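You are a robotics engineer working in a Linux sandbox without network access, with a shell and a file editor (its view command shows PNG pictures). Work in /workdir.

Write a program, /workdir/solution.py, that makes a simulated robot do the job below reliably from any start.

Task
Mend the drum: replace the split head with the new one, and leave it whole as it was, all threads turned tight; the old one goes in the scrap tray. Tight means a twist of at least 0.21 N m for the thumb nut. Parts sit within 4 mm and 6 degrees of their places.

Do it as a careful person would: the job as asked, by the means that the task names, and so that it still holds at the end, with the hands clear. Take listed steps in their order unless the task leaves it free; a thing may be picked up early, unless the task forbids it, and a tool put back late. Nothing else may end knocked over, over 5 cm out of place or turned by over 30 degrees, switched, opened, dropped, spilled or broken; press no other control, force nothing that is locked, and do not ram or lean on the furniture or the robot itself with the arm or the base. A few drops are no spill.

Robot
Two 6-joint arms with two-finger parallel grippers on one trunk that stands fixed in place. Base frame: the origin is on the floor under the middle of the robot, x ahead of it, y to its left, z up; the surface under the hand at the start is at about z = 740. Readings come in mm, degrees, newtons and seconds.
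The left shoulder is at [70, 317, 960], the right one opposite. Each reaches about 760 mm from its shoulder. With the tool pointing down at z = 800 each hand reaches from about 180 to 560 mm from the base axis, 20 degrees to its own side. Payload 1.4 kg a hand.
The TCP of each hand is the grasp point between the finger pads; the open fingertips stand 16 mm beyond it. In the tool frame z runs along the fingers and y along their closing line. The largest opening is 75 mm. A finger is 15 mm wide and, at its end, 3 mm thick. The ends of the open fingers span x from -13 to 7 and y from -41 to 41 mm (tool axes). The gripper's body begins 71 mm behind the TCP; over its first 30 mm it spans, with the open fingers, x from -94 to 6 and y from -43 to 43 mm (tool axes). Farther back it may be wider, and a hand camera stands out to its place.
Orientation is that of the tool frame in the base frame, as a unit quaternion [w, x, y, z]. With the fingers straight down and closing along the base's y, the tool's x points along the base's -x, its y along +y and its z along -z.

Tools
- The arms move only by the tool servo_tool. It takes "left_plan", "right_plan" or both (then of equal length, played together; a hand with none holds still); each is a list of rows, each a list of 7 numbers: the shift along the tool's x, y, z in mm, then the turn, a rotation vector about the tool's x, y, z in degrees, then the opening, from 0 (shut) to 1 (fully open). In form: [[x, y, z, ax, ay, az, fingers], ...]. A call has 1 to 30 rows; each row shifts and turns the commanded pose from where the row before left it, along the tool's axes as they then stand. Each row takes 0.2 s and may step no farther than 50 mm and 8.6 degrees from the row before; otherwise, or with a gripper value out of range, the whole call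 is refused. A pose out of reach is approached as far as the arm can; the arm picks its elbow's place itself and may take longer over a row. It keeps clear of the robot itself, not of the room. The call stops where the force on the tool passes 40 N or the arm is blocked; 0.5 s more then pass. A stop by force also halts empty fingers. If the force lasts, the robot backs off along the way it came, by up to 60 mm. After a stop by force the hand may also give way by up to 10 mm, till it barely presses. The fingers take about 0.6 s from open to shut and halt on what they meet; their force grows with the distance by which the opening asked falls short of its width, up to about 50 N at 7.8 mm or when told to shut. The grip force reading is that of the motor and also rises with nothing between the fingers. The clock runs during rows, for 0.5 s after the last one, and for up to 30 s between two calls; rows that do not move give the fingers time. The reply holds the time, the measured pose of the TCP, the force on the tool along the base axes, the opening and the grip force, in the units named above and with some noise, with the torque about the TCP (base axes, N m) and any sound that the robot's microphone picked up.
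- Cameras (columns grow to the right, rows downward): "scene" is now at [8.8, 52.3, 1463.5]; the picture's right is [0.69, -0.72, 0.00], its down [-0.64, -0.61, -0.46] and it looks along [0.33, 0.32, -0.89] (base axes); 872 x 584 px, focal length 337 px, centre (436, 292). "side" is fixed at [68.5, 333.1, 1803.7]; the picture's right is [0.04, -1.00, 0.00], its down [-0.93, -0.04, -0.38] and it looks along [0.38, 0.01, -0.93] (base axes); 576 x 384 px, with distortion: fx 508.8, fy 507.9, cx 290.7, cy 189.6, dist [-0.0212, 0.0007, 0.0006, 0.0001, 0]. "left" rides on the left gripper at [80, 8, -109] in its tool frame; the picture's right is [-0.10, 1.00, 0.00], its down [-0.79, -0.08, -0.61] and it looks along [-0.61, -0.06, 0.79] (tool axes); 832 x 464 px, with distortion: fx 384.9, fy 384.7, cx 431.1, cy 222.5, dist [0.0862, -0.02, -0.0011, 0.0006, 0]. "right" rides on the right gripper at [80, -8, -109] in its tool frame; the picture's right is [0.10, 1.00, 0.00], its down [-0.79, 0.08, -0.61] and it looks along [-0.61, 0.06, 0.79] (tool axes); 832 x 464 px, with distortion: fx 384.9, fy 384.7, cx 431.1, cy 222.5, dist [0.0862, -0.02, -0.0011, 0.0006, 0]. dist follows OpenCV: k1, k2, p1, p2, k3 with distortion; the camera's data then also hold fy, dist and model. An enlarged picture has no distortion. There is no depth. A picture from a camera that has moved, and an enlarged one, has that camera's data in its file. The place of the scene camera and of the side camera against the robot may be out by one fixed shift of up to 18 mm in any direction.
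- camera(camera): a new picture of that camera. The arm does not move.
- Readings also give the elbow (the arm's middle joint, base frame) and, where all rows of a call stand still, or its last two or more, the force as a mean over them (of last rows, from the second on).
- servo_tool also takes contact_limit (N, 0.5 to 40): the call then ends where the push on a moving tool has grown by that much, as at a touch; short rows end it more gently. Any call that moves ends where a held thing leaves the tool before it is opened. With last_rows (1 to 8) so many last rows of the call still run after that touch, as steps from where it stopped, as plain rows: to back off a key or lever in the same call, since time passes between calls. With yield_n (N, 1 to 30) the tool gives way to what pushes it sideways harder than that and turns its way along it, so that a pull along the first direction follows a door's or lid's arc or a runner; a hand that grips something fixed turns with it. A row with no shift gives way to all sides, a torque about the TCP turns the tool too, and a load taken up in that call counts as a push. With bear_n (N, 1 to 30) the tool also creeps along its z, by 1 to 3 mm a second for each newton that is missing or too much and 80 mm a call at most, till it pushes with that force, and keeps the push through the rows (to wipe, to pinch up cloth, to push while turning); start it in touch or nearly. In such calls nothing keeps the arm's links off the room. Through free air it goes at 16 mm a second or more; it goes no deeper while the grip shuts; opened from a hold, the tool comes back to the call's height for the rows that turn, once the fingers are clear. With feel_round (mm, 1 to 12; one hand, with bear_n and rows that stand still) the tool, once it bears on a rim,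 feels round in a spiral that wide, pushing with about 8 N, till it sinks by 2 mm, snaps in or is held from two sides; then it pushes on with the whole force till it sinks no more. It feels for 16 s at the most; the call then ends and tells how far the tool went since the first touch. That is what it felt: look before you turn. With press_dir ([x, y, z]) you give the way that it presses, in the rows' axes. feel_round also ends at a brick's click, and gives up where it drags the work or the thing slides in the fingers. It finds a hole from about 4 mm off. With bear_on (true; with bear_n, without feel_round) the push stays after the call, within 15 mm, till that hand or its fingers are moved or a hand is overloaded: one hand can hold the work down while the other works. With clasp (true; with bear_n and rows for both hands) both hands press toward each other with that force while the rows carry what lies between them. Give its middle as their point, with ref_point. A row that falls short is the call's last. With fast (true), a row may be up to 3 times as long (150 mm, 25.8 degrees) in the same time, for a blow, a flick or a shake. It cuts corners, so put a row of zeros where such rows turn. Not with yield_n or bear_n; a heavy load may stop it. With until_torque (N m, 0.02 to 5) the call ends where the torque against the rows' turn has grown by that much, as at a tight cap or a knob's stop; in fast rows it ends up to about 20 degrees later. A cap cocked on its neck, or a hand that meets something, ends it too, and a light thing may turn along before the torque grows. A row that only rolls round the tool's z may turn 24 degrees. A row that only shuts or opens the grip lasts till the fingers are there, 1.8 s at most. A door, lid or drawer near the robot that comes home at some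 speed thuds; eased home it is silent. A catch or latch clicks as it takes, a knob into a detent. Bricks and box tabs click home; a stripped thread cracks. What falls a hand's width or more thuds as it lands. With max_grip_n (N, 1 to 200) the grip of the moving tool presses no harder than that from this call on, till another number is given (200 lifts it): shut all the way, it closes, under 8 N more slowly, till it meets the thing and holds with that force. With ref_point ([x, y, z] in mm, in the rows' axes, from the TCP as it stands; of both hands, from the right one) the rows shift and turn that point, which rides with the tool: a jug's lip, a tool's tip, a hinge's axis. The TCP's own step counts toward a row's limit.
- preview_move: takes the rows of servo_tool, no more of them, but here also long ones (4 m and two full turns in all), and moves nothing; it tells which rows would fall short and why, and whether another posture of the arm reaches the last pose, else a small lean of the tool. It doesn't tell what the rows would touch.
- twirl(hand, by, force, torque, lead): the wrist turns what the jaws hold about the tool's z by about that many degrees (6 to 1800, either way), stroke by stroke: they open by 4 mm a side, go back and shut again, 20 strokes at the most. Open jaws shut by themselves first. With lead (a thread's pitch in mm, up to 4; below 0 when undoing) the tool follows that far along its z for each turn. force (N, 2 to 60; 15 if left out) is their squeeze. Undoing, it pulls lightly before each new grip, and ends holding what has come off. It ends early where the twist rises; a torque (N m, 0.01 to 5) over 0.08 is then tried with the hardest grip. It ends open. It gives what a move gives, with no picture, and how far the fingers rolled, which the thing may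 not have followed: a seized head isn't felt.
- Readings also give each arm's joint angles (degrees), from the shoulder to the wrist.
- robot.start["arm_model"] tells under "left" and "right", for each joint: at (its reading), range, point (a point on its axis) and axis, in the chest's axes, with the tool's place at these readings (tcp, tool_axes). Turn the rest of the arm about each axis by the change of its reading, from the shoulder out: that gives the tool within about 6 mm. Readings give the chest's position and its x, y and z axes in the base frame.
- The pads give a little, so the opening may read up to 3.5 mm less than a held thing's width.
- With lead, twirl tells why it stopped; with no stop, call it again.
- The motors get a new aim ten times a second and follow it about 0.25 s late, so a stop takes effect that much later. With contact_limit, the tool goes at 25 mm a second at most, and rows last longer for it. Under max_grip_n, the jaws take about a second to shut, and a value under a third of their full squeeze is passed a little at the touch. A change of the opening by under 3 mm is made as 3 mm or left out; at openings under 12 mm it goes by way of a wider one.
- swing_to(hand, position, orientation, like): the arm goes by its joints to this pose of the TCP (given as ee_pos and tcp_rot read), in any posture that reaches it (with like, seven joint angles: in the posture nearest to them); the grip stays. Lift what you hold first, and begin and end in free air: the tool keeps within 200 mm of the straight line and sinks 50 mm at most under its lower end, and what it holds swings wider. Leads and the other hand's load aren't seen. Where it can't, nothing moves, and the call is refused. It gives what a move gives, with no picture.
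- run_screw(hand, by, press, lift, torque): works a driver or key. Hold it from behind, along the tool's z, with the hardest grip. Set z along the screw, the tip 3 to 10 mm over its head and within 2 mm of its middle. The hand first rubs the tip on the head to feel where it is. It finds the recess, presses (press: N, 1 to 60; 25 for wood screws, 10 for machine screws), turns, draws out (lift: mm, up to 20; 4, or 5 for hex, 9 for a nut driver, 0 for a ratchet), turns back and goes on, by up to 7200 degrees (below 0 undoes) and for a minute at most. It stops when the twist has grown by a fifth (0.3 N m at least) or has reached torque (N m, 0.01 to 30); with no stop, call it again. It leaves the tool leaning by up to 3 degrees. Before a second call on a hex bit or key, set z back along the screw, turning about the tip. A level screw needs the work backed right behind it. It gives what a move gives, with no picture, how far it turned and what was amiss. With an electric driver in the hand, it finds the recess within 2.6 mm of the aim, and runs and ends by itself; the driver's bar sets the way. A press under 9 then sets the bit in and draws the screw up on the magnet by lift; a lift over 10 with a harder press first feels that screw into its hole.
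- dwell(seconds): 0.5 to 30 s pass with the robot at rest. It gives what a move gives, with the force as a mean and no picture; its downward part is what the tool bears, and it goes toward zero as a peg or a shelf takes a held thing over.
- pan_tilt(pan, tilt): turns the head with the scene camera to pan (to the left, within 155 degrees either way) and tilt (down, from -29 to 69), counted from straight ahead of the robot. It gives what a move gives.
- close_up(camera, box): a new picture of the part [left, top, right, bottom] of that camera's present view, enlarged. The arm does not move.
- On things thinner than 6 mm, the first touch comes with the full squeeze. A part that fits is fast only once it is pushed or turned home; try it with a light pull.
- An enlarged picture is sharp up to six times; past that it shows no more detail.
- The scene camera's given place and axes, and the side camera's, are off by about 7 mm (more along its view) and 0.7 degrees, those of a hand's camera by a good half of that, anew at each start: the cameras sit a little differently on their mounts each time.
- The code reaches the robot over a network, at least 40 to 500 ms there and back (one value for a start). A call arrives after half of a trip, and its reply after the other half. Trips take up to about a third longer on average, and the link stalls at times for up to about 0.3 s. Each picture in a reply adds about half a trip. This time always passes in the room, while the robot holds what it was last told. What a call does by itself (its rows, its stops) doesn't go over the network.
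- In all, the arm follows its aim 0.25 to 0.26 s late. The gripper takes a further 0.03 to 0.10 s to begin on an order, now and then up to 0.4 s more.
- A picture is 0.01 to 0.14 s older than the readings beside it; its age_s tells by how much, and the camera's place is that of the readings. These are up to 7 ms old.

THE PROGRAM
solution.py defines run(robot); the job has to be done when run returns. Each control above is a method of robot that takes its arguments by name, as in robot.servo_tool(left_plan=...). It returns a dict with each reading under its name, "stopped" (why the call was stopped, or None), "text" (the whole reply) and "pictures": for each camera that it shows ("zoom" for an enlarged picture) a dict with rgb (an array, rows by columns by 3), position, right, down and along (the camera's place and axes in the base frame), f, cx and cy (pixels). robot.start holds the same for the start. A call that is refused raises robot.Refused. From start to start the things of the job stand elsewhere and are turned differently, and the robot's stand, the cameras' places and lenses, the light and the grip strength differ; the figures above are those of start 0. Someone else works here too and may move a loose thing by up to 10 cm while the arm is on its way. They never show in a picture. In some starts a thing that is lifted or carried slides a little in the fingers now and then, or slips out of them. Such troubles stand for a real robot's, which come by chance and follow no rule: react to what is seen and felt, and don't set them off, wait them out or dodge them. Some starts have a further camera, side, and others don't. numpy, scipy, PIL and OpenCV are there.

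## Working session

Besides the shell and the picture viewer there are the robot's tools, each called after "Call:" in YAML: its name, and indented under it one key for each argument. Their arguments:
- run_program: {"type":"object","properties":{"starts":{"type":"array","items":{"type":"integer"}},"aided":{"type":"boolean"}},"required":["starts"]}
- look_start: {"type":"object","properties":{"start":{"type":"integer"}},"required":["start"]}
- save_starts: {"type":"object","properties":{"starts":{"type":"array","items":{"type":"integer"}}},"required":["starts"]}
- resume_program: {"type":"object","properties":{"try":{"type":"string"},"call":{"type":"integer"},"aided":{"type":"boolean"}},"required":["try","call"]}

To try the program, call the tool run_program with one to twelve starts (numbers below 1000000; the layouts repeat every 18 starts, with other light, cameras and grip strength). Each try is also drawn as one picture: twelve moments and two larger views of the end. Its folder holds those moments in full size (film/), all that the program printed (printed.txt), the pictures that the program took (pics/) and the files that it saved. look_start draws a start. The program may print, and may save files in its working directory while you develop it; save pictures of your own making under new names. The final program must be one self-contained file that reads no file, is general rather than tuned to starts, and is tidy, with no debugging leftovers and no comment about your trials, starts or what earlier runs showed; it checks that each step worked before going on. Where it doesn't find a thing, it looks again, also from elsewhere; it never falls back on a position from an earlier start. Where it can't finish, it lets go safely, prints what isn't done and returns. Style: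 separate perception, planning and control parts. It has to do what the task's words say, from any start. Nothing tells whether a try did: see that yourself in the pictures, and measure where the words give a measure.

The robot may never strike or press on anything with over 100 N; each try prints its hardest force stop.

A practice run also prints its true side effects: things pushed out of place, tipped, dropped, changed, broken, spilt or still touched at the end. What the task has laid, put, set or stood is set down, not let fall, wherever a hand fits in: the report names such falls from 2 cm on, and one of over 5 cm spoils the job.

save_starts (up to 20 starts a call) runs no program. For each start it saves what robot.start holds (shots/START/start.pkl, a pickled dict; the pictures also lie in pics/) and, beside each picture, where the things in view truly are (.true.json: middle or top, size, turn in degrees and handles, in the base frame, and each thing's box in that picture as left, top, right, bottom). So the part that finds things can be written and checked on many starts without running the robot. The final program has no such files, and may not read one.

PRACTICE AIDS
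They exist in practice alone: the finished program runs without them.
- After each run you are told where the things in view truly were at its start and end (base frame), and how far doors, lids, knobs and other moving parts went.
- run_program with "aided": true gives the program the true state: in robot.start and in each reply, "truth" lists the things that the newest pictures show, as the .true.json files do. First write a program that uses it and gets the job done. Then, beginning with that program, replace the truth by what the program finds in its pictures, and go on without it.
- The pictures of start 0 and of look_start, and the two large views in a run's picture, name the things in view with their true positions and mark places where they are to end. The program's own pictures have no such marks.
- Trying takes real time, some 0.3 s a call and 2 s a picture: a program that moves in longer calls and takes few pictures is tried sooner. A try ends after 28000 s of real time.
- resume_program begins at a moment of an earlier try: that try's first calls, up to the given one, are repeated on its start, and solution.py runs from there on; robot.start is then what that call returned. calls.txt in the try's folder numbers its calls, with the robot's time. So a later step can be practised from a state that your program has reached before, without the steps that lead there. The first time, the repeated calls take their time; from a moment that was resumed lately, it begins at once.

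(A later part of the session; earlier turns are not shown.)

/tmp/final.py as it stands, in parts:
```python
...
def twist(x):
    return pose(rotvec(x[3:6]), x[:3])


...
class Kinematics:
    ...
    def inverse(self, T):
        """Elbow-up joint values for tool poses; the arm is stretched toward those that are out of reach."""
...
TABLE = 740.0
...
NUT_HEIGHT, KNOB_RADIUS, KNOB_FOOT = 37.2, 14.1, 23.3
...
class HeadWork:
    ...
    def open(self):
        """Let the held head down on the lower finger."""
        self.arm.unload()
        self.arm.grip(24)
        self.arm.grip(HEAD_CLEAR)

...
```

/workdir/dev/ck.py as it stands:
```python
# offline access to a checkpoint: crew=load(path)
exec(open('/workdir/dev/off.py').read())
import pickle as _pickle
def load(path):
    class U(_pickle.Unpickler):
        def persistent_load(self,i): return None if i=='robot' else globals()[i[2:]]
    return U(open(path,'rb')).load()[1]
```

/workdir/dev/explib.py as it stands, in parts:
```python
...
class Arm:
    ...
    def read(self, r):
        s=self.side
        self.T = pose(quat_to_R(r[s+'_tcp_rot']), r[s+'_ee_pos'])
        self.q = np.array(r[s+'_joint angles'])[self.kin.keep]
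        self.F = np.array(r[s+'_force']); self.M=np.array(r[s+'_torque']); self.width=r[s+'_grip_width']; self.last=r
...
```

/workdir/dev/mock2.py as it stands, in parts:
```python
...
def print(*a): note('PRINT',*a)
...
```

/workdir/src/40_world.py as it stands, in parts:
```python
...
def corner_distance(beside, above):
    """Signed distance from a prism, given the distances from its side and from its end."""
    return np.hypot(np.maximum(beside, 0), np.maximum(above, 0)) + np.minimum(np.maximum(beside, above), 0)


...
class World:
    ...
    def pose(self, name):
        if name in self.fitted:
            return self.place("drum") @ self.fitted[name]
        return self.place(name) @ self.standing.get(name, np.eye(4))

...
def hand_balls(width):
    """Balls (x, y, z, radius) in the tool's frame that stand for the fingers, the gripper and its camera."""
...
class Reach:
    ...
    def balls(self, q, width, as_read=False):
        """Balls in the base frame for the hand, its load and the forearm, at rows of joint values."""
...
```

```bash
cd /workdir; cat > dev/near.py <<'EOF'
# usage: near.py run x y from to : least gap of the hands' paths to a standing nut
import sys
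exec(open('/workdir/dev/ck.py').read())
for spec in sys.argv[1:]:
    run,x,y,a,b=spec.split(','); run='/workdir/runs/'+run
    crew=load(run+'/ck_6.pkl'); L=_pickle.load(open(run+'/log.pkl','rb')); out=[]; last=None
    for n,(name,kw,r) in enumerate(L):
        if int(a)<=n<=int(b) and name=='servo_tool':
            side='left' if 'left_plan' in kw else 'right'; arm=crew.arms[side]
            T=pose(Rotation.from_quat(np.roll(last[side+'_tcp_rot'],-1)).as_matrix(),last[side+'_ee_pos']); Ts=[T]
            for row in kw[side+'_plan']:
                for k in (0.33,0.66): Ts.append(T@twist(k*np.array(row[:6])))
                T=T@twist(np.array(row[:6])); Ts.append(T)
            B=arm.reach.balls(arm.kin.inverse(np.array(Ts)),row[6]*75)
            g=corner_distance(np.hypot(B[...,0]-float(x),B[...,1]-float(y))-KNOB_RADIUS,B[...,2]-TABLE-NUT_HEIGHT)-B[...,3]
            i,j=np.unravel_index(g.argmin(),g.shape); hb=hand_balls(row[6]*75)
            out.append((round(g.min()),n,side[0],f'{i}/{len(Ts)}',hb[j].round().tolist() if j<len(hb) else 'link'))
        if 'left_ee_pos' in r: last=r
    print(spec,sorted(out)[:4])
EOF
export OMP_NUM_THREADS=1; python3 dev/near.py 039_start258,436,-258,650,716 039_start259,376,162,539,684 039_start263,604,18,620,628 038_start247,472,-186,893,901 039_start263,520,138,540,812; grep "look second nut" runs/039_start263/notes.txt | cut -c1-130; sed -n '/# 651/,/# 690/p' runs/039_start263/notes.txt | sed 's/  */ /g; s/fr \[.*//' | cut -c1-140
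```

```text
039_start258,436,-258,650,716 [(21, 713, 'r', '51/58', [6.0, 30.0, 16.0, 0.0]), (187, 695, 'r', '5/34', [-94.0, -44.0, -62.0, 0.0]), (188, 675, 'r', '5/34', [-94.0, -44.0, -62.0, 0.0]), (188, 685, 'r', '5/34', [-94.0, -44.0, -62.0, 0.0])]
039_start259,376,162,539,684 [(21, 681, 'l', '54/61', [6.0, -30.0, 16.0, 0.0]), (95, 646, 'l', '29/46', [80.0, 0.0, -112.0, 31.0]), (96, 631, 'l', '29/46', [80.0, 0.0, -112.0, 31.0]), (101, 616, 'l', '29/46', [80.0, 0.0, -112.0, 31.0])]
039_start263,604,18,620,628 [(19, 625, 'l', '16/25', [6.0, -30.0, 16.0, 0.0]), (149, 624, 'l', '90/91', [-5.0, -30.0, 16.0, 0.0]), (196, 622, 'r', '0/76', [-94.0, 15.0, -62.0, 0.0])]
038_start247,472,-186,893,901 [(16, 898, 'r', '81/88', [-5.0, -30.0, 16.0, 0.0]), (198, 895, 'l', '0/91', [-5.0, -24.0, 16.0, 0.0]), (689, 896, 'l', '3/4', 'link')]
039_start263,520,138,540,812 [(-3, 681, 'l', '0/4', [-62.0, 11.0, -48.0, 0.0]), (-3, 682, 'l', '0/19', [-62.0, 11.0, -48.0, 0.0]), (-2, 679, 'l', '0/4', [-62.0, 13.0, -48.0, 0.0]), (-2, 680, 'l', '0/4', [-62.0, 12.0, -48.0, 0.0])]
 look second nut l 0.4 # 237 sup 0.43 n 85 sur 0 d [ 1.2 -1.5  0.1 -0. ] est [519.2 137.3] -9.0 
 look second nut s 0.4 # 640 sup 0.73 n 106 sur 12 d [-3.1  2.7 -0.3 -0. ] est [520.1 136.3] -9.0 
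 look second nut l 0.4 # 810 sup 0.19 n 110 sur 1 d [0.9 1.6 0.2 0.2] est [518.9 138.2] -9.0 
 look second nut l 6 # 810 sup 0.20 n 101 sur 5 d [-14.1   0.5  -0.2  -0. ] est [518.9 138.2] -9.0 
 look second nut s 0.4 # 812 sup 0.03 n 89 sur 0 d [-0.2  0.1 -0.1  0. ] est [518.9 138.2] -9.0 
 look second nut s 6 # 812 sup 0.22 n 104 sur 7 d [-16.3  -1.8  -0.1   0. ] est [518.9 138.2] -9.0 
 look second nut l 0.4 # 861 sup 0.89 n 73 sur 0 d [-0.1  0.2 -0.1 -0. ] est [495.3 162.4] 62.5 
 look second nut l 0.4 # 864 sup 0.52 n 108 sur 1 d [ 0.5  1.  -0.4  0. ] est [495.2 162.4] 62.5 
 fallen first nut # 651 sup 0.68 n 146 sur 3 est [678.7 9.1 760. ] tilt 179 toward -23 
 settle miss [-0.49 -0.72 -1.63] lead [0 0 0]
MISHAP # 658 play < glide < pick_up < fetch < fit_nuts | a pose is beyond the left arm's reach
 look drum s 0.4 # 661 sup 0.42 n 978 sur 1 d [1.3 1.6 0.5 0.1] est [411.1 -2.9] -2.1 
 core s 0 # 661 sup 0.72 n 222 sur 1 d [-0.8 -0.9 -0.2 -0.1]
 lay [493.38 248.84] -260 lean -136 tilt 108
 route 1 32.0
 travel l miss [-0.2 -0.45 0.31 -0.05 -0.23 -0.17] 
 held first nut # 664 sup 0.69 n 79 moved [-2.6 -0. 0.5 0.3 -0. -0. ] tilt 108.5 w 12.5 est [496.2 238.1 774.9] 
 lower 6 miss [ 0.05 -1.61 1.51] F [-2.5 -0.2 4. ]
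 fallen first nut # 669 sup 0.85 n 138 sur 5 est [494.8 247. 751.5] tilt 72 toward -80 
PICK first nut left -80 -36 30.700000000000003 True 0 tilt 72
 route 1 32.0
 travel l miss [ 0.17 -0.13 0.22 0.98 0.2 0.29] 
 fallen first nut # 673 sup 0.85 n 139 sur 1 est [499.9 243.2 751.1] tilt 72 toward -81 
 settle miss [ 0.24 7.03 -10.31] lead [0 0 0]
 settle miss [ 3.9 3.6 -8.7] lead [-0.07 -2.11 3.09]
 settle miss [ 3.45 2.7 -8.17] lead [-1.24 -3.19 5.7 ]
 settle miss [ 1.81 2.23 -8.82] lead [-2.28 -4. 7. ]
 settle miss [-1.25 -2.56 -3.26] lead [-2.82 -4.67 7. ]
 held first nut # 683 sup 0.81 n 106 moved [ 2.1 -0. -6. 0. -0.5 -0. ] tilt 71.4 w 27.9 est [496.6 239.8 786.7] 
 anchor moved [ 0.07 0.06 0.68 -0.29 0.06 0.04]
 route 2 32.0
 travel l miss [-0.11 0.34 -0.54 0.25 0.25 0.24] 
 look drum l 0.4 # 686 sup 0.66 n 109 sur 1 d [ 2.2 -0.1 0.4 0.2] est [411.1 -2.8] -2.1 
 core l 0 # 686 sup 0.22 n 12 sur 0 d [-0.5 -0.2 -0.2 -0.1]
 core l 2 # 686 sup 0.47 n 12 sur 1 d [-1.5 -0.1 -0.1 -0.7]
 core l 3 # 686 sup 0.45 n 13 sur 0 d [-1.6 -0. -0.1 -0.6]
 look drum l 0.4 # 688 sup 0.62 n 140 sur 3 d [ 2.8 1.2 -0.1 -0.5] est [411.3 -2.9] -2.1 
 core l 0 # 688 sup 0.50 n 11 sur 1 d [-0.5 0.1 -0.2 0. ]
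 core l 2 # 688 sup 0.50 n 11 sur 0 d [-1. 0. -0.1 0.3]
 core l 3 # 688 sup 0.53 n 11 sur 0 d [-1. -0. -0. 0.3]
 held first nut # 689 sup 0.73 n 106 moved [ 0.2 0. -0.3 0.1 -0.2 -0. ] tilt 0.6 w 27.9 est [508.4 -4.4 865. ] 
 tip 689 sup 0.49 n 99 [ 0.34 -0.07 -0.05]
INSERT 0 [0. 0. 0.] landing [ 0.28 1.02 -8.67] miss [ 0.48 0.72 -9.09] F [ 1.4 -1.8 4.7]
 held first nut # 692 sup 0.49 n 105 moved [ 0.2 0. -0.5 0.1 -0.2 -0. ] tilt 0.5 w 27.9 est [510.5 -5.9 835.8] 
NUT 0 left 36 -89 21 t 1371.0
 route 1 32.0
 travel l miss [-0.09 -0.5 0.57 -0.45 -0. -0.08] 
 look drum l 0.4 # 697 sup 0.44 n 558 sur 2 d [ 0.7 -1.6 0.6 0.4] est [411.6 -2.8] -2.1 
 core l 0 # 697 sup 0.73 n 228 sur 1 d [0.3 0.1 0.2 0.2]
 look drum l 0.4 # 700 sup 0.52 n 320 sur 6 d [ 1.1 -0.1 0.5 -1.6] est [412.7 -3.3] -1.7 
 core l 0 # 700 sup 0.77 n 138 sur 2 d [-0.9 -0.7 -0.1 -0.2]
 look drum l 0.4 # 703 sup 0.55 n 258 sur 2 d [ 1.1 1.6 -0.5 -0.3] est [412.5 -3.6] -2.0 
 core l 0 # 703 sup 0.84 n 101 sur 3 d [-1.1 -0. -0.5 -0. ]
 settle miss [0.13 1.78 2.28] lead [0. 0. 0.]
 stroke -109.7 -> 6.20 homing [-1.17 3.3 ] end miss [2.95 0.07 0.62] w 27.9 Mz 0.05 F [-6.1 1.7 -0.5]
 look drum l 0.4 # 708 sup 0.60 n 263 sur 6 d [ 2.7 2.2 -0.6 -0.3] est [412.3 -3.4] -2.0 
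 core l 0 # 708 sup 0.82 n 101 sur 1 d [-1.4 -0.4 -0.1 -0.2]
 settle miss [1.47 0.32 0.77] lead [-0.04 -0.54 -0.68]
 stroke -109.6 -> 5.89 homing [-1.38 3.29] end miss [ 1.54 -0.36 0.92] w 27.7 Mz 0.11 F [-6.6 1.5 0.6]
 look drum l 0.4 # 713 sup 0.61 n 262 sur 5 d [ 2.4 1.5 -0.6 0.1] est [413. -2.7] -2.3 
 core l 0 # 713 sup 0.79 n 99 sur 2 d [-1.6 -0.5 0. -0.2]
 settle miss [-0.83 -0.2 0.69] lead [-0.48 -0.63 -0.91]
 stroke -110.3 -> 5.58 homing [-1.48 3.23] end miss [ 1.28 -0.61 0.75] w 27.7 Mz 0.06 F [-8.2 2.2 -0.3]
 look drum l 0.4 # 718 sup 0.59 n 262 sur 2 d [ 2.1 1. -0.2 0.2] est [413.4 -2.3] -2.4 
 core l 0 # 718 sup 0.83 n 99 sur 2 d [-1.7 -0.5 0. -0.2]
 settle miss [1.03 0.25 3.06] lead [-0.23 -0.57 -1.12]
 settle miss [1.53 1.69 1.26] lead [-0.54 -0.65 -2.04]
 stroke -110.2 -> 5.28 homing [-1.42 3.18] end miss [ 0.65 -0.21 -0.84] w 27.9 Mz 0.06 F [-2.2 -0.5 1.4]
 look drum l 0.4 # 724 sup 0.61 n 265 sur 5 d [ 2.7 1.4 -0.5 0.5] est [413.2 -2.1] -2.5 
 core l 0 # 724 sup 0.82 n 99 sur 1 d [-1.5 -0.4 0. -0.1]
 settle miss [-0.19 -1.63 -0.66] lead [-1. -1.16 -2.42]
 stroke -109.8 -> 4.97 homing [-1.57 2.94] end miss [ 0.81 -0.53 0.31] w 27.9 Mz 0.07 F [-5. 1.3 -0.2]
 look drum l 0.4 # 729 sup 0.61 n 263 sur 4 d [ 2.5 1.1 -0.4 0.5] est [413.8 -1.8] -2.3 
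 core l 0 # 729 sup 0.82 n 97 sur 2 d [-1.7 -0.4 0.1 -0.1]
 settle miss [ 1.22 -0.28 0.62] lead [-0.94 -0.67 -2.22]
 stroke -110.0 -> 4.67 homing [-1.58 2.7 ] end miss [ 0.89 -0.88 0.95] w 28.0 Mz 0.07 F [-5.8 0.3 -1.4]
 look drum l 0.4 # 734 sup 0.59 n 262 sur 4 d [ 2.8 0.7 -0.3 0.3] est [414. -1.6] -2.1 
 core l 0 # 734 sup 0.81 n 98 sur 3 d [-1.9 -0.6 0.3 -0.2]
 settle miss [-0.84 -0.59 -0.28] lead [-1.31 -0.58 -2.4 ]
 stroke -109.8 -> 4.36 homing [-1.55 2.68] end miss [ 0.63 -0.48 1.05] w 28.0 Mz 0.05 F [-6.3 0.5 -1.7]
 look drum l 0.4 # 739 sup 0.59 n 259 sur 4 d [ 2.7 0.8 -0.3 0.3] est [413.9 -1.6] -2.1 
 core l 0 # 739 sup 0.81 n 95 sur 2 d [-1.6 -0.5 0.2 -0.2]
 settle miss [-0.35 -0.68 0.83] lead [-1.06 -0.4 -2.32]
 stroke -109.9 -> 4.06 homing [-1.63 2.66] end miss [ 1.19 -0.81 1.37] w 28.0 Mz 0.04 F [-5.9 1.5 -0.8]
 look drum l 0.4 # 744 sup 0.61 n 256 sur 4 d [ 2.8 0.9 -0.4 0.2] est [414.2 -1.6] -2.0 
 core l 0 # 744 sup 0.78 n 95 sur 2 d [-1.7 -0.5 0.2 -0.2]
 settle miss [4.16 2.15 4.92] lead [-0.95 -0.2 -2.57]
 settle miss [4.24 2.83 3.11] lead [-2.2 -0.84 -4.04]
 settle miss [1.11 1.34 0.57] lead [-3.47 -1.69 -4.98]
 stroke -109.9 -> 3.75 homing [-1.71 2.64] end miss [ 1.07 -1. -0.18] w 28.0 Mz 0.08 F [-7.3 2.4 -0.4]
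 look drum l 0.4 # 751 sup 0.60 n 259 sur 3 d [ 2.5 0.8 -0.2 0.6] est [414.5 -1.5] -2.0 
 core l 0 # 751 sup 0.81 n 93 sur 3 d [-1.9 -0.5 0.3 -0.2]
 settle miss [-3.75 -2.66 -3.21] lead [-3.81 -2.09 -5.15]
 settle miss [ 0.06 -0.92 0.58] lead [-2.68 -1.3 -4.18]
 stroke -110.8 -> 3.44 homing [-1.57 2.39] end miss [ 1.91 -0.72 1.13] w 27.9 Mz 0.09 F [-8.3 1.9 0.7]
 look drum l 0.4 # 757 sup 0.59 n 260 sur 4 d [ 3.2 0.6 -0.2 0.3] est [414.2 -1.4] -1.8 
 core l 0 # 757 sup 0.81 n 94 sur 2 d [-1.6 -0.6 0.2 -0.2]
 settle miss [-1.67 -0.74 -1.98] lead [-2.7 -1.02 -4.36]
 stroke -110.0 -> 3.14 homing [-1.75 2.48] end miss [ 0.87 -1.06 0.83] w 27.7 Mz 0.07 F [-6.7 1.5 -1. ]
 look drum l 0.4 # 762 sup 0.62 n 257 sur 4 d [ 3. 0.8 -0.3 0.2] est [414.7 -1.5] -1.8 
 core l 0 # 762 sup 0.79 n 91 sur 2 d [-1.6 -0.6 0.3 -0.2]
 settle miss [-2.13 -1.57 -2.17] lead [-2.2 -0.8 -3.76]
 stroke -110.2 -> 2.83 homing [-1.88 2.54] end miss [ 0.27 -1.15 0.99] w 27.9 Mz 0.13 F [-9.2 3.5 -1.8]
 look drum l 0.4 # 767 sup 0.59 n 255 sur 4 d [ 2.4 0.8 -0.5 0.1] est [415. -1.4] -1.8 
 core l 0 # 767 sup 0.81 n 91 sur 3 d [-1.9 -0.6 0.2 -0.2]
 settle miss [-1.92 -1.7 -0.78] lead [-1.56 -0.33 -3.11]
 stroke -110.6 -> 2.53 homing [-1.81 2.59] end miss [ 1.72 -0.74 2.72] w 27.9 Mz -0.01 F [-8.7 2.4 -0.8]
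 look drum l 0.4 # 772 sup 0.59 n 252 sur 3 d [ 2.7 0.7 -0.4 0.2] est [414.8 -1.4] -1.9 
 core l 0 # 772 sup 0.80 n 91 sur 2 d [-1.7 -0.6 0.2 -0.2]
 settle miss [ 0.24 -0.32 0.06] lead [-0.98 0.18 -2.88]
 stroke -110.4 -> 2.22 homing [-1.9 2.69] end miss [ 1.43 -0.88 1.82] w 28.0 Mz 0.02 F [-6.6 1.9 -1.6]
 look drum l 0.4 # 777 sup 0.62 n 250 sur 4 d [ 2.8 0.7 -0.5 0.3] est [415. -1.6] -2.0 
 core l 0 # 777 sup 0.78 n 89 sur 3 d [-1.7 -0.5 0.2 -0.2]
 settle miss [-1.01 0.47 -0.63] lead [-1.05 0.28 -2.9 ]
 stroke -110.0 -> 1.91 homing [-1.96 2.72] end miss [ 0.49 -0.93 0.7 ] w 28.0 Mz 0.08 F [-7.2 2.1 -1.3]
 look drum l 0.4 # 782 sup 0.60 n 254 sur 3 d [ 2.7 1.1 -0.2 0.3] est [415.1 -1.6] -2.0 
 core l 0 # 782 sup 0.78 n 89 sur 3 d [-1.8 -0.5 0.3 -0.2]
 settle miss [ 0.58 -0.13 -0.2 ] lead [-0.75 0.14 -2.71]
 stroke -109.6 -> 1.61 homing [-1.88 2.53] end miss [-0.27 -1.07 0.69] w 28.0 Mz 0.09 F [-6.6 0.7 -0.6]
 look drum l 0.4 # 787 sup 0.59 n 249 sur 3 d [ 2.3 0.6 -0.4 0.2] est [415. -1.3] -1.9 
 core l 0 # 787 sup 0.80 n 89 sur 3 d [-1.9 -0.6 0.2 -0.2]
 settle miss [-0.37 -0.21 -0.07] lead [-0.92 0.18 -2.65]
 stroke -110.0 -> 1.30 homing [-1.79 2.56] end miss [ 0.62 -0.51 0.49] w 27.9 Mz 0.05 F [-3.3 0.6 -0.6]
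 look drum l 0.4 # 792 sup 0.61 n 253 sur 5 d [ 3.5 0.6 -0.5 0.3] est [414.7 -1.3] -2.0 
 core l 0 # 792 sup 0.77 n 88 sur 2 d [-1.6 -0.6 0.2 -0.2]
 settle miss [-0.58 -0.44 -0.82] lead [-0.81 0.24 -2.62]
 stroke -109.8 -> 1.00 homing [-2.06 2.69] end miss [ 0.64 -0.97 1.61] w 27.9 Mz 0.05 F [-6.9 0.9 -1.6]
 look drum l 0.4 # 797 sup 0.59 n 248 sur 3 d [ 3.1 0.5 -0.3 0.3] est [415.5 -1.4] -2.0 
 core l 0 # 797 sup 0.78 n 87 sur 3 d [-1.8 -0.6 0.4 -0.2]
 settle miss [-2.27 -1.33 -2.12] lead [-0.64 0.37 -2.38]
 stroke -110.3 -> 0.69 homing [-2.11 2.71] end miss [ 0.26 -1.19 0.89] w 27.7 Mz 0.1 F [-8.6 1.5 -1.9]
 look drum l 0.4 # 802 sup 0.59 n 247 sur 3 d [ 2.4 0.9 -0.4 0.2] est [415.6 -1.5] -2.0 
 core l 0 # 802 sup 0.80 n 86 sur 3 d [-1.8 -0.6 0.2 -0.2]
 settle miss [1.28 0.29 1.63] lead [ 0.04 0.77 -1.74]
 stroke -110.2 -> 0.38 homing [-2.07 2.74] end miss [ 0.05 -0.98 0.88] w 27.9 Mz 0.11 F [-6.1 1.5 0.1]
 look drum l 0.4 # 807 sup 0.43 n 551 sur 1 d [-0.9 -2.3 -0.2 0.5] est [415.5 -1.5] -2.0 
 core l 0 # 807 sup 0.70 n 227 sur 0 d [-0.5 -0.4 -0. 0.1]
PICK second nut left -19 16 32.7 True 0 tilt 0
 route 2 32.0
 travel l miss [-0.02 -0.24 -0.42 0.25 -0.08 0.05] 
 look second nut l 0.4 # 810 sup 0.19 n 110 sur 1 d [0.9 1.6 0.2 0.2] est [518.9 138.2] -9.0 
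 look second nut l 6 # 810 sup 0.20 n 101 sur 5 d [-14.1 0.5 -0.2 -0. ] est [518.9 138.2] -9.0 
 look second nut s 0.4 # 812 sup 0.03 n 89 sur 0 d [-0.2 0.1 -0.1 0. ] est [518.9 138.2] -9.0 
 look second nut s 6 # 812 sup 0.22 n 104 sur 7 d [-16.3 -1.8 -0.1 0. ] est [518.9 138.2] -9.0 
MISHAP # 812 confirm < pick_up < fetch < fit_nuts | the second nut is not seen where it was
 route 0 32.0
 travel l miss [-0.06 0.94 -0.6 -0.06 0.01 -0.67] 
 look drum s 0.4 # 818 sup 0.38 n 1036 sur 6 d [ 1.1 2.7 1.9 -0.6] est [414.2 -3.2] -1.4 
 core s 0 # 818 sup 0.75 n 284 sur 1 d [ 0.1 -0. -0.3 0.3]
 look tray s 0.4 # 820 sup 0.66 n 279 sur 3 d [ 0.1 -0.5 -10.8 -0. ] est [ 303.1 -308.9] 52.4 
 look third nut s 0.4 # 822 sup 0.63 n 89 sur 0 d [-0.1 0.1 -0.1 0. ] est [ 328.4 -113.6] 32.3 
 look old head s 0.4 # 824 sup 0.53 n 332 sur 0 d [-0. 0. 0.2 -0. ] est [ 293.2 -319.5] 0.0 
 fallen second nut # 826 sup 0.79 n 137 sur 1 est [512.8 149.5 748.1] tilt 72 toward -102 
 fallen second nut # 827 sup 0.78 n 137 sur 0 est [512.1 149.3 749.2] tilt 72 toward -102 
PICK second nut left 78 3 30.700000000000003 True 0 tilt 72
 route 0 32.0
 travel l miss [-0.35 0.05 -0.41 0.7 -0.13 -0.65] 
 fallen second nut # 830 sup 0.63 n 111 sur 1 est [509.9 150. 752.9] tilt 73 toward -102 
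 settle miss [-0.23 1.66 1.22] lead [0 0 0]
 held second nut # 836 sup 0.62 n 60 moved [-1.2 -0. -1.1 0. -0.4 0. ] tilt 73.4 w 27.9 est [504.3 151.6 784.4] 
 lay [534.4 199.48] -100 lean -71 tilt 72
 route 1 32.0
 travel l miss [ 0.04 -0.17 -0.38 0.12 0.21 0.23] 
 held second nut # 839 sup 0.62 n 59 moved [ 0.2 -0. -0.2 0. 0.2 0. ] tilt 72.0 w 27.9 est [529.7 185.9 769.5] 
 lower 6 miss [-0.75 -1.78 -0.52] F [-4. 1.6 4.6]
 fallen second nut # 844 sup 0.43 n 108 sur 6 est [532.6 190.3 760.6] tilt 72 toward 79 
PICK second nut left 259 45 30.700000000000003 True 0 tilt 72
 route 1 32.0
 travel l miss [-0.01 0.28 -0.54 0.22 -0.34 0.07] 
 fallen second nut # 847 sup 0.70 n 73 sur 5 est [530.8 185. 752.9] tilt 73 toward 79 
 settle miss [ 2.31 -0.85 1.9 ] lead [0 0 0]
 held second nut # 853 sup 0.54 n 47 moved [-0.5 -0.1 0.2 -0. 0.4 -0. ] tilt 72.8 w 27.9 est [528.3 183.9 787.4] 
 spot [496. 162. 740.] 62 lean -28
 route 0 32.0
 travel l miss [-0.03 -0.32 0.25 -0.24 0.11 -0.04] 
 held second nut # 856 sup 0.73 n 45 moved [-0.3 0. 0.7 -0. 0.3 -0. ] tilt 0.6 w 27.9 est [495.3 161.7 776.7] 
 lower 6 miss [-0.53 -0.04 0.14] F [-4.1 1. 4.2]
 look second nut l 0.4 # 861 sup 0.89 n 73 sur 0 d [-0.1 0.2 -0.1 -0. ] est [495.3 162.4] 62.5 
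PICK second nut left -18 16 32.7 True 0 tilt 0
 route 1 32.0
 travel l miss [ 0.04 -0.24 0.19 -0.03 0.01 0.24] 
 look second nut l 0.4 # 864 sup 0.52 n 108 sur 1 d [ 0.5 1. -0.4 0. ] est [495.2 162.4] 62.5 
 settle miss [-0.42 1.77 0.22] lead [0 0 0]
 held second nut # 870 sup 0.62 n 85 moved [ 0.3 -0. -1.2 -0.4 -0.5 0. ] tilt 0.6 w 28.0 est [494.3 166. 792.2] 
 route 1 32.0
 travel l miss [ 0.01 -0.27 0.49 -0.49 0.06 -0.16] 
 look drum l 0.4 # 873 sup 0.49 n 869 sur 1 d [ 0.2 1. 0.1 -0.6] est [415.1 -1.6] -1.6 
 core l 0 # 873 sup 0.63 n 321 sur 4 d [-1.7 -0.6 -0.3 0. ]
 look drum l 0.4 # 875 sup 0.49 n 858 sur 5 d [ 1.2 -0.4 0.4 -0.8] est [414.5 -1.6] -1.5 
 core l 0 # 875 sup 0.63 n 322 sur 7 d [ 0.2 -0.3 0.5 0.2]
 held second nut # 876 sup 0.69 n 84 moved [ 0.3 -0. -0.4 0.1 0.1 -0. ] tilt 0.6 w 28.0 est [415.9 98.5 868.5] 
 tip 876 sup 0.55 n 106 [-0.64 -0.48 -0.01]
INSERT 0 [0. 0. 0.] landing [-0.23 0.32 -4.99] miss [ 0.21 1.14 -8.2 ] F [ 1.4 -0.1 5.7]
 held second nut # 879 sup 0.73 n 85 moved [ 0.1 0. -0.1 -0.2 -0. 0. ] tilt 0.4 w 28.0 est [416.1 98.2 836.5] 
NUT 1 left 0 -135 75 t 1754.0
 route 0 32.0
 travel l miss [-0.05 -0.24 0.27 -0.24 0.08 0.36] 
 look drum l 0.4 # 884 sup 0.44 n 818 sur 3 d [ 2.1 3.4 0.2 -0.5] est [414.2 -1.6] -1.4 
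< truncated lines 204-527 >
...29 -0. ] w 27.4 Mz 0.48 F [-3.3 -4.2 -0.7]
 twist -7 0.48 
DRAWN 3 0.34 3 [0.4, 0.44, 0.48] drum -0.1
 look drum r 0.4 # 1187 sup 0.42 n 832 sur 3 d [1.1 1.8 0.3 1.2] est [412.2 -1. ] -3.3 
 core r 0 # 1187 sup 0.59 n 310 sur 3 d [-0.9 -1.3 0.2 -0.7]
 route 0 32.0
 travel r miss [-0.19 0.14 -0.05 -0.12 -0. -0.26] 
NUT 1 left 0 -135 75 t 2235.2
 route 0 32.0
 travel l miss [ 0.16 -0.29 0.56 0.31 0.17 0.53] 
 look drum l 0.4 # 1193 sup 0.43 n 887 sur 3 d [-0.3 1.4 -0.3 -1.2] est [411.9 -1.2] -3.1 
 core l 0 # 1193 sup 0.63 n 333 sur 6 d [-1.6 -1. -0.2 -0.6]
 look drum l 0.4 # 1196 sup 0.39 n 885 sur 5 d [ 1.5 3.2 -0.1 -0.9] est [411.9 -1.2] -3.6 
 core l 0 # 1196 sup 0.62 n 339 sur 3 d [-0.5 0.9 -0.1 0.3]
 look drum l 0.4 # 1199 sup 0.46 n 289 sur 4 d [2.4 1.9 0.5 0.8] est [411.8 -0.6] -3.5 
 core l 0 # 1199 sup 0.62 n 96 sur 1 d [ 0.1 -0.6 0.1 0. ]
 settle miss [ 0.22 -0.26 -1.87] lead [0. 0. 0.]
 stroke -4.2 -> 0.00 homing [-0.2 0.1] end miss [0.21 0.04 0.11] w 27.4 Mz 0.5 F [-8.6 2.1 -0.7]
 twist -7 0.5 
DRAWN 1 0.34 1 [0.5] drum 0.0
 stroke 5.8 -> 0.02 homing [-0.23 0.12] end miss [ 1.12 -0.21 0.13] w 27.4 Mz -0.25 F [ 4.5 -1.5 -0.3]
 twist 8 -0.25 
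 look drum s 0.4 # 1204 sup 0.41 n 945 sur 0 d [ 0.5 -0.3 0.1 -0.2] est [412. -0.6] -3.4 
 core s 0 # 1204 sup 0.70 n 335 sur 0 d [ 0.1 -0.1 -0. -0.1]
 stroke -4.7 -> 0.00 homing [-0.24 0.11] end miss [-0.34 0.22 0.29] w 27.4 Mz 0.31 F [-4.1 1.9 -1.3]
 twist -7 0.31 
 look drum s 0.4 # 1206 sup 0.41 n 953 sur 0 d [ 0.2 0.6 0.1 -0.6] est [412.5 -0.9] -3.6 
 core s 0 # 1206 sup 0.69 n 343 sur 0 d [ 0.1 0.3 -0.1 -0.2]
 stroke -4.0 -> 0.00 homing [-0.28 0.11] end miss [-1.4 0.45 0.25] w 27.4 Mz 0.41 F [-3.5 1.4 -0.6]
 twist -7 0.41 
 look drum s 0.4 # 1208 sup 0.42 n 964 sur 0 d [ 0.1 0.2 0.1 -0.2] est [412.7 -0.3] -4.2 
 core s 0 # 1208 sup 0.68 n 353 sur 0 d [ 0.1 0.1 -0. -0.1]
 stroke -4.3 -> 0.00 homing [-0.3 0.11] end miss [-0.99 0.72 -0.12] w 27.4 Mz 0.36 F [-3.6 1.2 -0.7]
 twist -7 0.36 
DRAWN 1 0.34 3 [0.31, 0.41, 0.36] drum -0.8
 look drum l 0.4 # 1213 sup 0.45 n 350 sur 4 d [0.9 2.5 1.1 0. ] est [412.9 -0.1] -4.4 
 core l 0 # 1213 sup 0.56 n 131 sur 1 d [-0.9 -0.7 -0.2 -0.1]
NUT 0 left 36 -89 21 t 2359.2
 route 2 32.0
 travel l miss [-0.23 0.01 -0.43 0.35 0.09 -0.24] 
 look drum l 0.4 # 1217 sup 0.43 n 557 sur 7 d [ 0.9 -4.7 0.4 -0.7] est [412.5 0.8] -4.4 
 core l 0 # 1217 sup 0.67 n 228 sur 12 d [ 0.7 -2.4 0.5 -0.3]
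 look drum l 0.4 # 1220 sup 0.55 n 286 sur 6 d [ 2. 0.5 0.3 -1.6] est [413. -0.7] -4.7 
 core l 0 # 1220 sup 0.80 n 108 sur 1 d [ 0. -0.5 0.1 -0.2]
 look drum l 0.4 # 1223 sup 0.59 n 240 sur 7 d [ 1.1 2.6 -0.6 -0.4] est [413.2 -0.8] -4.9 
 core l 0 # 1223 sup 0.82 n 84 sur 1 d [-0.5 -0.1 -0.2 -0. ]
 settle miss [-3.09 0.94 -0.33] lead [0. 0. 0.]
 stroke -5.3 -> 0.00 homing [-0.11 0.35] end miss [-0.09 1.66 1.05] w 27.7 Mz 0.38 F [ 4.1 -6. 1.7]
 twist -7 0.38 
DRAWN 0 0.34 1 [0.38] drum 0.0
 stroke 5.1 -> 0.01 homing [-0.13 0.4 ] end miss [ 1.81 -0.18 -0.65] w 27.4 Mz -0.35 F [-4.3 6.1 -1. ]
 twist 8 -0.35 
 look drum s 0.4 # 1228 sup 0.36 n 915 sur 0 d [-0.4 0.5 -0.1 0.5] est [413.3 -0.6] -5.0 
 look drum s 6 # 1228 sup 0.36 n 915 sur 0 d [-0.4 0.5 -0.1 0.5] est [413.3 -0.6] -5.0 
 look drum s 40 # 1228 sup 0.36 n 915 sur 0 d [-0.4 0.5 -0.1 0.5] est [413.3 -0.6] -5.0 
 core s 0 # 1228 sup 0.67 n 345 sur 0 d [-0.1 0.1 -0.1 0.1]
 stroke -5.4 -> 0.00 homing [-0.1 0.3] end miss [-2.03 0.59 0.75] w 27.7 Mz 0.39 F [ 4.3 -4.9 0.6]
 twist -7 0.39 
 look drum s 0.4 # 1230 sup 0.38 n 934 sur 0 d [-0.1 0. 0. 0. ] est [413. -0.1] -4.5 
 core s 0 # 1230 sup 0.69 n 365 sur 0 d [-0. 0. -0. -0.]
 stroke -4.5 -> 0.00 homing [-0.1 0.3] end miss [0.03 0.71 0.16] w 27.7 Mz 0.54 F [ 3.4 -5.2 2.2]
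 twist -7 0.54 
 look drum s 0.4 # 1232 sup 0.39 n 972 sur 0 d [ 0.1 0. -0.2 0. ] est [413. -0.1] -4.5 
 core s 0 # 1232 sup 0.70 n 353 sur 0 d [-0. -0. -0. -0.]
 stroke -5.1 -> 0.00 homing [-0.1 0.3] end miss [ 0.16 0.34 -0.26] w 27.4 Mz 0.48 F [ 4.1 -5.3 1.6]
 twist -7 0.48 
DRAWN 0 0.34 3 [0.39, 0.54, 0.48] drum 0.0
 look drum l 0.4 # 1237 sup 0.60 n 256 sur 8 d [ 3.2 1.2 1. -1.1] est [413. -0.1] -4.5 
 core l 0 # 1237 sup 0.83 n 82 sur 1 d [-0.4 -0.5 0.3 -0.2]
NUT 2 left 0 -154 56 t 2398.4
 route 1 32.0
 travel l miss [-0.05 0.11 0.04 0.17 0.15 0.05] 
 look drum l 0.4 # 1240 sup 0.46 n 323 sur 4 d [-1.3 0.7 0.1 1.5] est [414.3 0. ] -5.4 
 core l 0 # 1240 sup 0.65 n 128 sur 9 d [-2.5 -1.2 -0.6 -0. ]
 look drum l 0.4 # 1243 sup 0.44 n 850 sur 7 d [ 0.5 3.5 -0.6 -0.8] est [412.9 -0.9] -4.9 
 core l 0 # 1243 sup 0.63 n 310 sur 8 d [-1.1 1.1 -0.3 0.4]
 look drum l 0.4 # 1246 sup 0.39 n 867 sur 2 d [1.1 0.5 0.1 0.2] est [412.3 0.2] -4.7 
 core l 0 # 1246 sup 0.65 n 334 sur 3 d [ 0.9 -0. -0.2 0.1]
 settle miss [-0.89 -1.53 -1.21] lead [0. 0. 0.]
 stroke -4.8 -> 0.00 homing [-0.04 -0.03] end miss [-0.91 0.74 1.07] w 27.4 Mz 0.24 F [-4.1 1.7 -0.5]
 twist -7 0.24 
 look drum s 0.4 # 1249 sup 0.44 n 502 sur 1 d [ 0.4 0.3 0.8 -0.2] est [412.9 -0.1] -4.6 
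 core s 0 # 1249 sup 0.54 n 252 sur 0 d [-0.1 -0.2 -0.1 0.1]
 stroke -4.3 -> 0.00 homing [-0.04 -0.03] end miss [-0.25 1.07 0.04] w 27.4 Mz 0.42 F [-4.5 2. -0.8]
 twist -7 0.42 
DRAWN 2 0.34 1 [0.24, 0.42] drum -0.0
 stroke 5.7 -> 0.02 homing [-0.05 -0.04] end miss [1.62 0.62 0.13] w 27.4 Mz -0.3 F [ 3.9 -1.7 1.3]
 twist 8 -0.3 
 look drum s 0.4 # 1253 sup 0.43 n 505 sur 2 d [ 0.1 0.5 1. -0.4] est [413. -0.1] -4.6 
 core s 0 # 1253 sup 0.52 n 251 sur 0 d [-0.2 -0.2 -0. 0.1]
 stroke -4.5 -> 0.00 homing [-0.05 -0.05] end miss [0.08 0.74 0.59] w 27.4 Mz 0.47 F [-4.6 3.1 -0.2]
 twist -7 0.47 
 look drum s 0.4 # 1255 sup 0.45 n 485 sur 2 d [ 0.3 0.4 0.9 -0.2] est [412.9 0.1] -4.8 
 core s 0 # 1255 sup 0.55 n 235 sur 0 d [-0.2 -0.2 -0.1 0.1]
 stroke -4.0 -> 0.00 homing [-0.05 -0.05] end miss [-0. 0.64 -0.12] w 27.4 Mz 0.39 F [-3.4 2.9 -0.3]
 twist -7 0.39 
 look drum s 0.4 # 1257 sup 0.45 n 479 sur 2 d [ 0.6 0.5 0.7 -0.1] est [412.9 0.1] -4.8 
 core s 0 # 1257 sup 0.55 n 228 sur 0 d [-0.3 -0.3 -0.1 0.1]
 stroke -4.0 -> 0.00 homing [-0.05 -0.05] end miss [0.13 0.57 0.14] w 27.4 Mz 0.45 F [-3.5 2.8 -0.8]
 twist -7 0.45 
DRAWN 2 0.34 3 [0.47, 0.39, 0.45] drum 0.0
 look drum l 0.4 # 1262 sup 0.44 n 862 sur 1 d [ 0.5 0.9 0.4 -0.6] est [413. 0.1] -4.7 
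 core l 0 # 1262 sup 0.67 n 330 sur 4 d [-1.3 -1.4 0. 0. ]
NUT 0 left 36 -89 21 t 2436.7
 route 2 32.0
 travel l miss [-0.22 0.27 -0.41 -0. -0.04 -0.1 ] 
 look drum l 0.4 # 1265 sup 0.45 n 543 sur 4 d [ 3.4 -0.1 -0.1 -0. ] est [411.8 -0.6] -5.1 
 core l 0 # 1265 sup 0.70 n 221 sur 8 d [2.1 0.3 0.3 0.1]
 look drum l 0.4 # 1268 sup 0.54 n 279 sur 6 d [ 1.8 0.4 0.3 -1.7] est [413.3 -0.6] -5.1 
 core l 0 # 1268 sup 0.80 n 100 sur 1 d [-0.2 -0.6 0.1 -0.3]
 look drum l 0.4 # 1271 sup 0.59 n 241 sur 4 d [ 0.9 2.1 -0.4 -0.3] est [413.3 -0.8] -5.4 
 core l 0 # 1271 sup 0.82 n 84 sur 1 d [-0.5 -0.1 -0.2 -0. ]
 settle miss [-2.29 0.58 -0.9 ] lead [0. 0. 0.]
 stroke -5.2 -> 0.00 homing [-0.12 0.38] end miss [-1.7 1.49 1.33] w 27.6 Mz 0.39 F [ 3.1 -4.5 0.8]
 twist -7 0.39 
 look drum s 0.4 # 1274 sup 0.37 n 929 sur 0 d [-0.5 0.8 0. 0.6] est [413.5 -0.7] -5.4 
 core s 0 # 1274 sup 0.68 n 361 sur 0 d [-0.2 0.3 -0. 0.2]
 stroke -4.8 -> 0.00 homing [-0.1 0.31] end miss [-1.01 0.58 0.65] w 27.6 Mz 0.52 F [ 3.7 -6.2 1.5]
 twist -7 0.52 
 look drum s 0.4 # 1276 sup 0.38 n 972 sur 0 d [ 0.1 0. -0.1 0. ] est [413.1 0.1] -4.8 
 core s 0 # 1276 sup 0.70 n 354 sur 0 d [-0. -0. -0. 0.]
 stroke -4.2 -> 0.00 homing [-0.1 0.31] end miss [-0.53 0.57 -0.17] w 27.7 Mz 0.54 F [ 2.5 -5. 1.3]
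 twist -7 0.54 
DRAWN 0 0.45 3 [0.39, 0.52, 0.54] drum 0.6
 look drum l 0.4 # 1281 sup 0.60 n 251 sur 7 d [ 3. 0.7 0.7 -1. ] est [413.1 0.1] -4.8 
 core l 0 # 1281 sup 0.83 n 80 sur 1 d [-0.4 -0.5 0.2 -0.2]
NUT 2 left 0 -154 56 t 2466.7
 route 1 32.0
 travel l miss [ 0.05 0.37 -0.5 0.5 0.1 0.02] 
 look drum l 0.4 # 1284 sup 0.46 n 320 sur 4 d [-1.5 0.6 -0. 1.7] est [414.4 -0. ] -5.6 
 core l 0 # 1284 sup 0.65 n 121 sur 9 d [-2.7 -0.9 -0.4 -0. ]
 look drum l 0.4 # 1287 sup 0.44 n 843 sur 7 d [ 1.3 3.9 -0.2 -0.9] est [412.7 -0.7] -5.1 
 core l 0 # 1287 sup 0.63 n 310 sur 7 d [-0.6 1.4 -0.1 0.4]
 look drum l 0.4 # 1290 sup 0.40 n 870 sur 1 d [1.2 0.4 0.2 0.2] est [412.4 0.6] -4.9 
 core l 0 # 1290 sup 0.66 n 336 sur 4 d [ 0.9 -0.1 -0.2 0.1]
 settle miss [ 0.97 -0.5 -2.5 ] lead [0. 0. 0.]
 stroke -3.8 -> 0.00 homing [-0.05 -0.05] end miss [-0.05 0.75 1.25] w 27.4 Mz 0.42 F [-3.5 1.8 -0.7]
 twist -7 0.42 
 look drum s 0.4 # 1293 sup 0.44 n 497 sur 2 d [ 0.5 0.5 0.8 -0.1] est [413. 0.2] -4.8 
 core s 0 # 1293 sup 0.54 n 245 sur 0 d [-0.2 -0.3 0.1 0. ]
 stroke -3.4 -> 0.00 homing [-0.05 -0.05] end miss [0.35 0.77 0.05] w 27.4 Mz 0.54 F [-2. 2.3 -0.2]
 twist -7 0.54 
 look drum s 0.4 # 1295 sup 0.45 n 483 sur 2 d [ 0.3 0.3 0.8 -0.2] est [413.1 0.2] -4.9 
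 core s 0 # 1295 sup 0.55 n 235 sur 0 d [-0.2 -0.2 0. 0.1]
 stroke -3.4 -> 0.00 homing [-0.05 -0.06] end miss [-0. 0.71 0.02] w 27.4 Mz 0.53 F [-2.8 2.8 0.2]
 twist -7 0.53 
DRAWN 2 0.45 3 [0.42, 0.54, 0.53] drum -0.1
 look drum l 0.4 # 1300 sup 0.43 n 879 sur 1 d [ 1.5 1.7 0.3 -0.5] est [413.1 0.1] -4.9 
 core l 0 # 1300 sup 0.67 n 348 sur 2 d [-1. -1.1 0. 0.3]
NUT 1 left 0 -134 76 t 2497.0
 route 2 32.0
 travel l miss [ 0.01 0.08 0.18 0.15 0.01 -0.13] 
 look drum l 0.4 # 1304 sup 0.43 n 888 sur 8 d [ 1.8 4.2 -0.8 0.4] est [413. 0.1] -5.0 
 core l 0 # 1304 sup 0.63 n 332 sur 2 d [-0.1 0.5 -0.4 -0.1]
 look drum l 0.4 # 1307 sup 0.40 n 852 sur 3 d [ 0.5 1.9 -0.2 -1. ] est [413.3 0.8] -5.0 
 core l 0 # 1307 sup 0.61 n 304 sur 3 d [-1.1 -0.1 -0.2 0.1]
 look drum l 0.4 # 1310 sup 0.45 n 284 sur 5 d [2.6 1.7 0.7 0.9] est [413. 0.8] -4.9 
 core l 0 # 1310 sup 0.59 n 87 sur 1 d [ 0.1 -0.7 0.1 -0.1]
 settle miss [ 0.83 -1.8 -2.1 ] lead [0. 0. 0.]
 stroke -4.3 -> 0.00 homing [-0.34 0.09] end miss [0.49 0.09 0.46] w 27.4 Mz 0.41 F [-4.2 1.2 0.1]
 twist -7 0.41 
 look drum s 0.4 # 1313 sup 0.41 n 968 sur 0 d [-0. -0.5 0.1 -0.2] est [413.3 0.8] -4.9 
 core s 0 # 1313 sup 0.69 n 351 sur 0 d [ 0. -0.2 -0. -0.1]
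 stroke -3.7 -> 0.00 homing [-0.36 0.11] end miss [ 0.58 0.63 -0.26] w 27.4 Mz 0.49 F [-4.1 0.8 0.4]
 twist -7 0.49 
 look drum s 0.4 # 1315 sup 0.41 n 971 sur 0 d [ 0.1 0. -0.1 -0.1] est [413.2 0.3] -5.1 
 core s 0 # 1315 sup 0.68 n 357 sur 0 d [ 0. 0. -0.1 -0. ]
 stroke -3.4 -> 0.00 homing [-0.36 0.11] end miss [-0.5 -1.17 0.15] w 27.4 Mz 0.56 F [-4.2 1.9 0. ]
 twist -7 0.56 
DRAWN 1 0.45 3 [0.41, 0.49, 0.56] drum -0.3
 look drum l 0.4 # 1320 sup 0.42 n 339 sur 2 d [ 1.4 2.8 0.5 -0.8] est [413.3 0.3] -5.2 
 core l 0 # 1320 sup 0.56 n 121 sur 2 d [-0.9 -0.9 0.1 -0.6]
 route 0 32.0
 travel l miss [-0.12 0.34 0.21 0.27 0.17 -0.04] 
NUT 3 right 0 -74 136 t 2323.8
 route 0 32.0
 travel r miss [ 0.29 0.48 -0.38 0.81 -0.07 0.39] 
 look drum r 0.4 # 1325 sup 0.45 n 313 sur 3 d [ 1.1 1.4 -0.3 -0.8] est [413.3 1.3] -6.2 
 core r 0 # 1325 sup 0.69 n 111 sur 1 d [-0.5 -0.3 -0.3 0.1]
 look drum r 0.4 # 1328 sup 0.40 n 840 sur 1 d [-0.5 -0.6 0.3 0.3] est [413.4 1.5] -6.2 
 core r 0 # 1328 sup 0.64 n 315 sur 3 d [-0.7 -0.7 -0.3 0.2]
 look drum r 0.4 # 1331 sup 0.36 n 846 sur 3 d [1.7 2.1 0.4 0.3] est [413. 1.] -6.1 
 core r 0 # 1331 sup 0.53 n 311 sur 1 d [-0.1 -0.4 -0. 0.1]
 settle miss [-0.44 1.62 0.85] lead [0. 0. 0.]
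 stroke -3.6 -> 0.00 homing [0.06 0.02] end miss [-0.38 0.28 0.15] w 27.4 Mz 0.45 F [-2.6 -3.9 0.4]
 twist -7 0.45 
 look drum s 0.4 # 1334 sup 0.35 n 781 sur 0 d [ 0.7 -0.5 -0.2 -0.4] est [413.1 1. ] -5.9 
 look drum s 6 # 1334 sup 0.35 n 781 sur 0 d [ 0.7 -0.5 -0.2 -0.4] est [413.1 1. ] -5.9 
 look drum s 40 # 1334 sup 0.35 n 781 sur 0 d [ 0.7 -0.5 -0.2 -0.4] est [413.1 1. ] -5.9 
 core s 0 # 1334 sup 0.66 n 295 sur 0 d [ 0.3 -0.2 -0.1 -0.1]
 stroke -4.2 -> 0.00 homing [0.07 0.03] end miss [-0.35 0.02 0.03] w 27.4 Mz 0.46 F [-4.2 -4.3 -0.3]
 twist -7 0.46 
 look drum s 0.4 # 1336 sup 0.35 n 774 sur 0 d [ 0. -0. -0.1 -0.1] est [413.7 0.5] -6.3 
 look drum s 6 # 1336 sup 0.35 n 779 sur 6 d [1.1 1.8 1.2 0.6] est [413.7 0.5] -6.3 
 look drum s 40 # 1336 sup 0.35 n 774 sur 0 d [ 0. -0. -0.1 -0.1] est [413.7 0.5] -6.3 
 core s 0 # 1336 sup 0.65 n 288 sur 0 d [-0. 0. -0.1 -0. ]
 stroke -4.0 -> 0.00 homing [0.07 0.03] end miss [-0.2 0.09 0.11] w 27.4 Mz 0.39 F [-3.2 -4.2 0.2]
 twist -7 0.39 
 look drum s 0.4 # 1338 sup 0.35 n 772 sur 0 d [ 0. -0. -0.1 -0. ] est [413.7 0.5] -6.4 
 look drum s 6 # 1338 sup 0.35 n 772 sur 0 d [ 0. -0. -0.1 -0. ] est [413.7 0.5] -6.4 
 look drum s 40 # 1338 sup 0.35 n 772 sur 0 d [ 0. -0. -0.1 -0. ] est [413.7 0.5] -6.4 
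 core s 0 # 1338 sup 0.66 n 284 sur 0 d [-0. 0. -0.1 -0. ]
 stroke -4.7 -> 0.00 homing [0.07 0.03] end miss [ 0.98 -0.04 -0.2 ] w 27.4 Mz 0.41 F [-0.5 -1.5 0.4]
 twist -7 0.41 
 look drum s 0.4 # 1340 sup 0.35 n 779 sur 0 d [-0.1 -0. -0.1 -0. ] est [413.7 0.5] -6.4 
 look drum s 6 # 1340 sup 0.35 n 779 sur 0 d [-0.1 -0. -0.1 -0. ] est [413.7 0.5] -6.4 
 look drum s 40 # 1340 sup 0.35 n 779 sur 0 d [-0.1 -0. -0.1 -0. ] est [413.7 0.5] -6.4 
 core s 0 # 1340 sup 0.67 n 282 sur 0 d [-0. 0. -0.1 -0. ]
 stroke -4.2 -> 0.00 homing [0.07 0.03] end miss [ 0.16 -0.09 -0.11] w 27.4 Mz 0.55 F [-0.5 -1.7 1.1]
 twist -7 0.55 
DRAWN 3 0.45 3 [0.45, 0.46, 0.39, 0.41, 0.55] drum -0.5
 look drum r 0.4 # 1345 sup 0.41 n 826 sur 3 d [2.7 0.9 0.5 1. ] est [413.6 0.5] -6.4 
 core r 0 # 1345 sup 0.60 n 299 sur 3 d [-0.4 -1.7 0.1 -0.7]
CHECKPOINT 8 1345 leave the drum in its place t 2578.4 real 3791
 route 0 32.0
 travel r miss [ 0.05 0.36 0.12 -0.18 -0.06 0.06] 
 look drum s 0.4 # 1348 sup 0.41 n 1141 sur 1 d [-1. 1.1 -0.1 0. ] est [414.6 -0.7] -6.4 
 core s 0 # 1348 sup 0.72 n 436 sur 2 d [-0.8 0.9 -0.2 0. ]
astray [ 5.23 -3.73] -6.670633579219161
CHECKPOINT 9 1348 see that all is in its place t 2586.6 real 3797
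 look drum s 0.4 # 1349 sup 0.41 n 1141 sur 0 d [-0.1 0.1 -0.1 -0. ] est [413.8 0.3] -6.4 
 core s 0 # 1349 sup 0.70 n 437 sur 0 d [-0.1 0.1 -0.1 0. ]
 fitted hoop 1349 sup 0.52 n 504 [1.2 1.81 0.68 0.01 0.1 0.03]
 look drum s 0.4 # 1350 sup 0.41 n 1141 sur 0 d [-0. 0. -0.1 -0. ] est [413.8 0.4] -6.4 
 core s 0 # 1350 sup 0.70 n 437 sur 0 d [-0. 0. -0.1 0. ]
 fitted first nut 1350 sup 0.75 n 85 [-0. -0.14 -0.25 -0.38 -0.03 -0. ]
 look drum s 0.4 # 1351 sup 0.41 n 1141 sur 0 d [ 0. 0. -0.1 -0. ] est [413.7 0.5] -6.4 
 core s 0 # 1351 sup 0.70 n 437 sur 0 d [-0. 0. -0.1 0. ]
 fitted second nut 1351 sup 0.61 n 103 [ 0.07 0.13 -0.01 0.21 0.03 -0. ]
 look drum s 0.4 # 1352 sup 0.40 n 1141 sur 0 d [ 0. 0. -0.1 -0. ] est [413.7 0.5] -6.4 
 core s 0 # 1352 sup 0.70 n 437 sur 0 d [-0. 0. -0.1 0. ]
 fitted third nut 1352 sup 0.70 n 88 [ 0.12 -0.05 -0.14 0.06 -0.48 -0. ]
 look drum s 0.4 # 1353 sup 0.41 n 1141 sur 0 d [ 0. 0. -0.1 -0. ] est [413.7 0.5] -6.4 
 core s 0 # 1353 sup 0.70 n 437 sur 0 d [-0. 0. -0.1 0. ]
 fitted fourth nut 1353 sup 0.78 n 98 [ 0.23 -0.07 -0.01 -0.13 -0.31 -0. ]
END t 2595.6 real 3811 cpu 280 {'swing_to': (80, 122), 'servo_tool': (886, 2884), 'pan_tilt': (29, 50), 'camera': (241, 256), 'close_up': (1
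```

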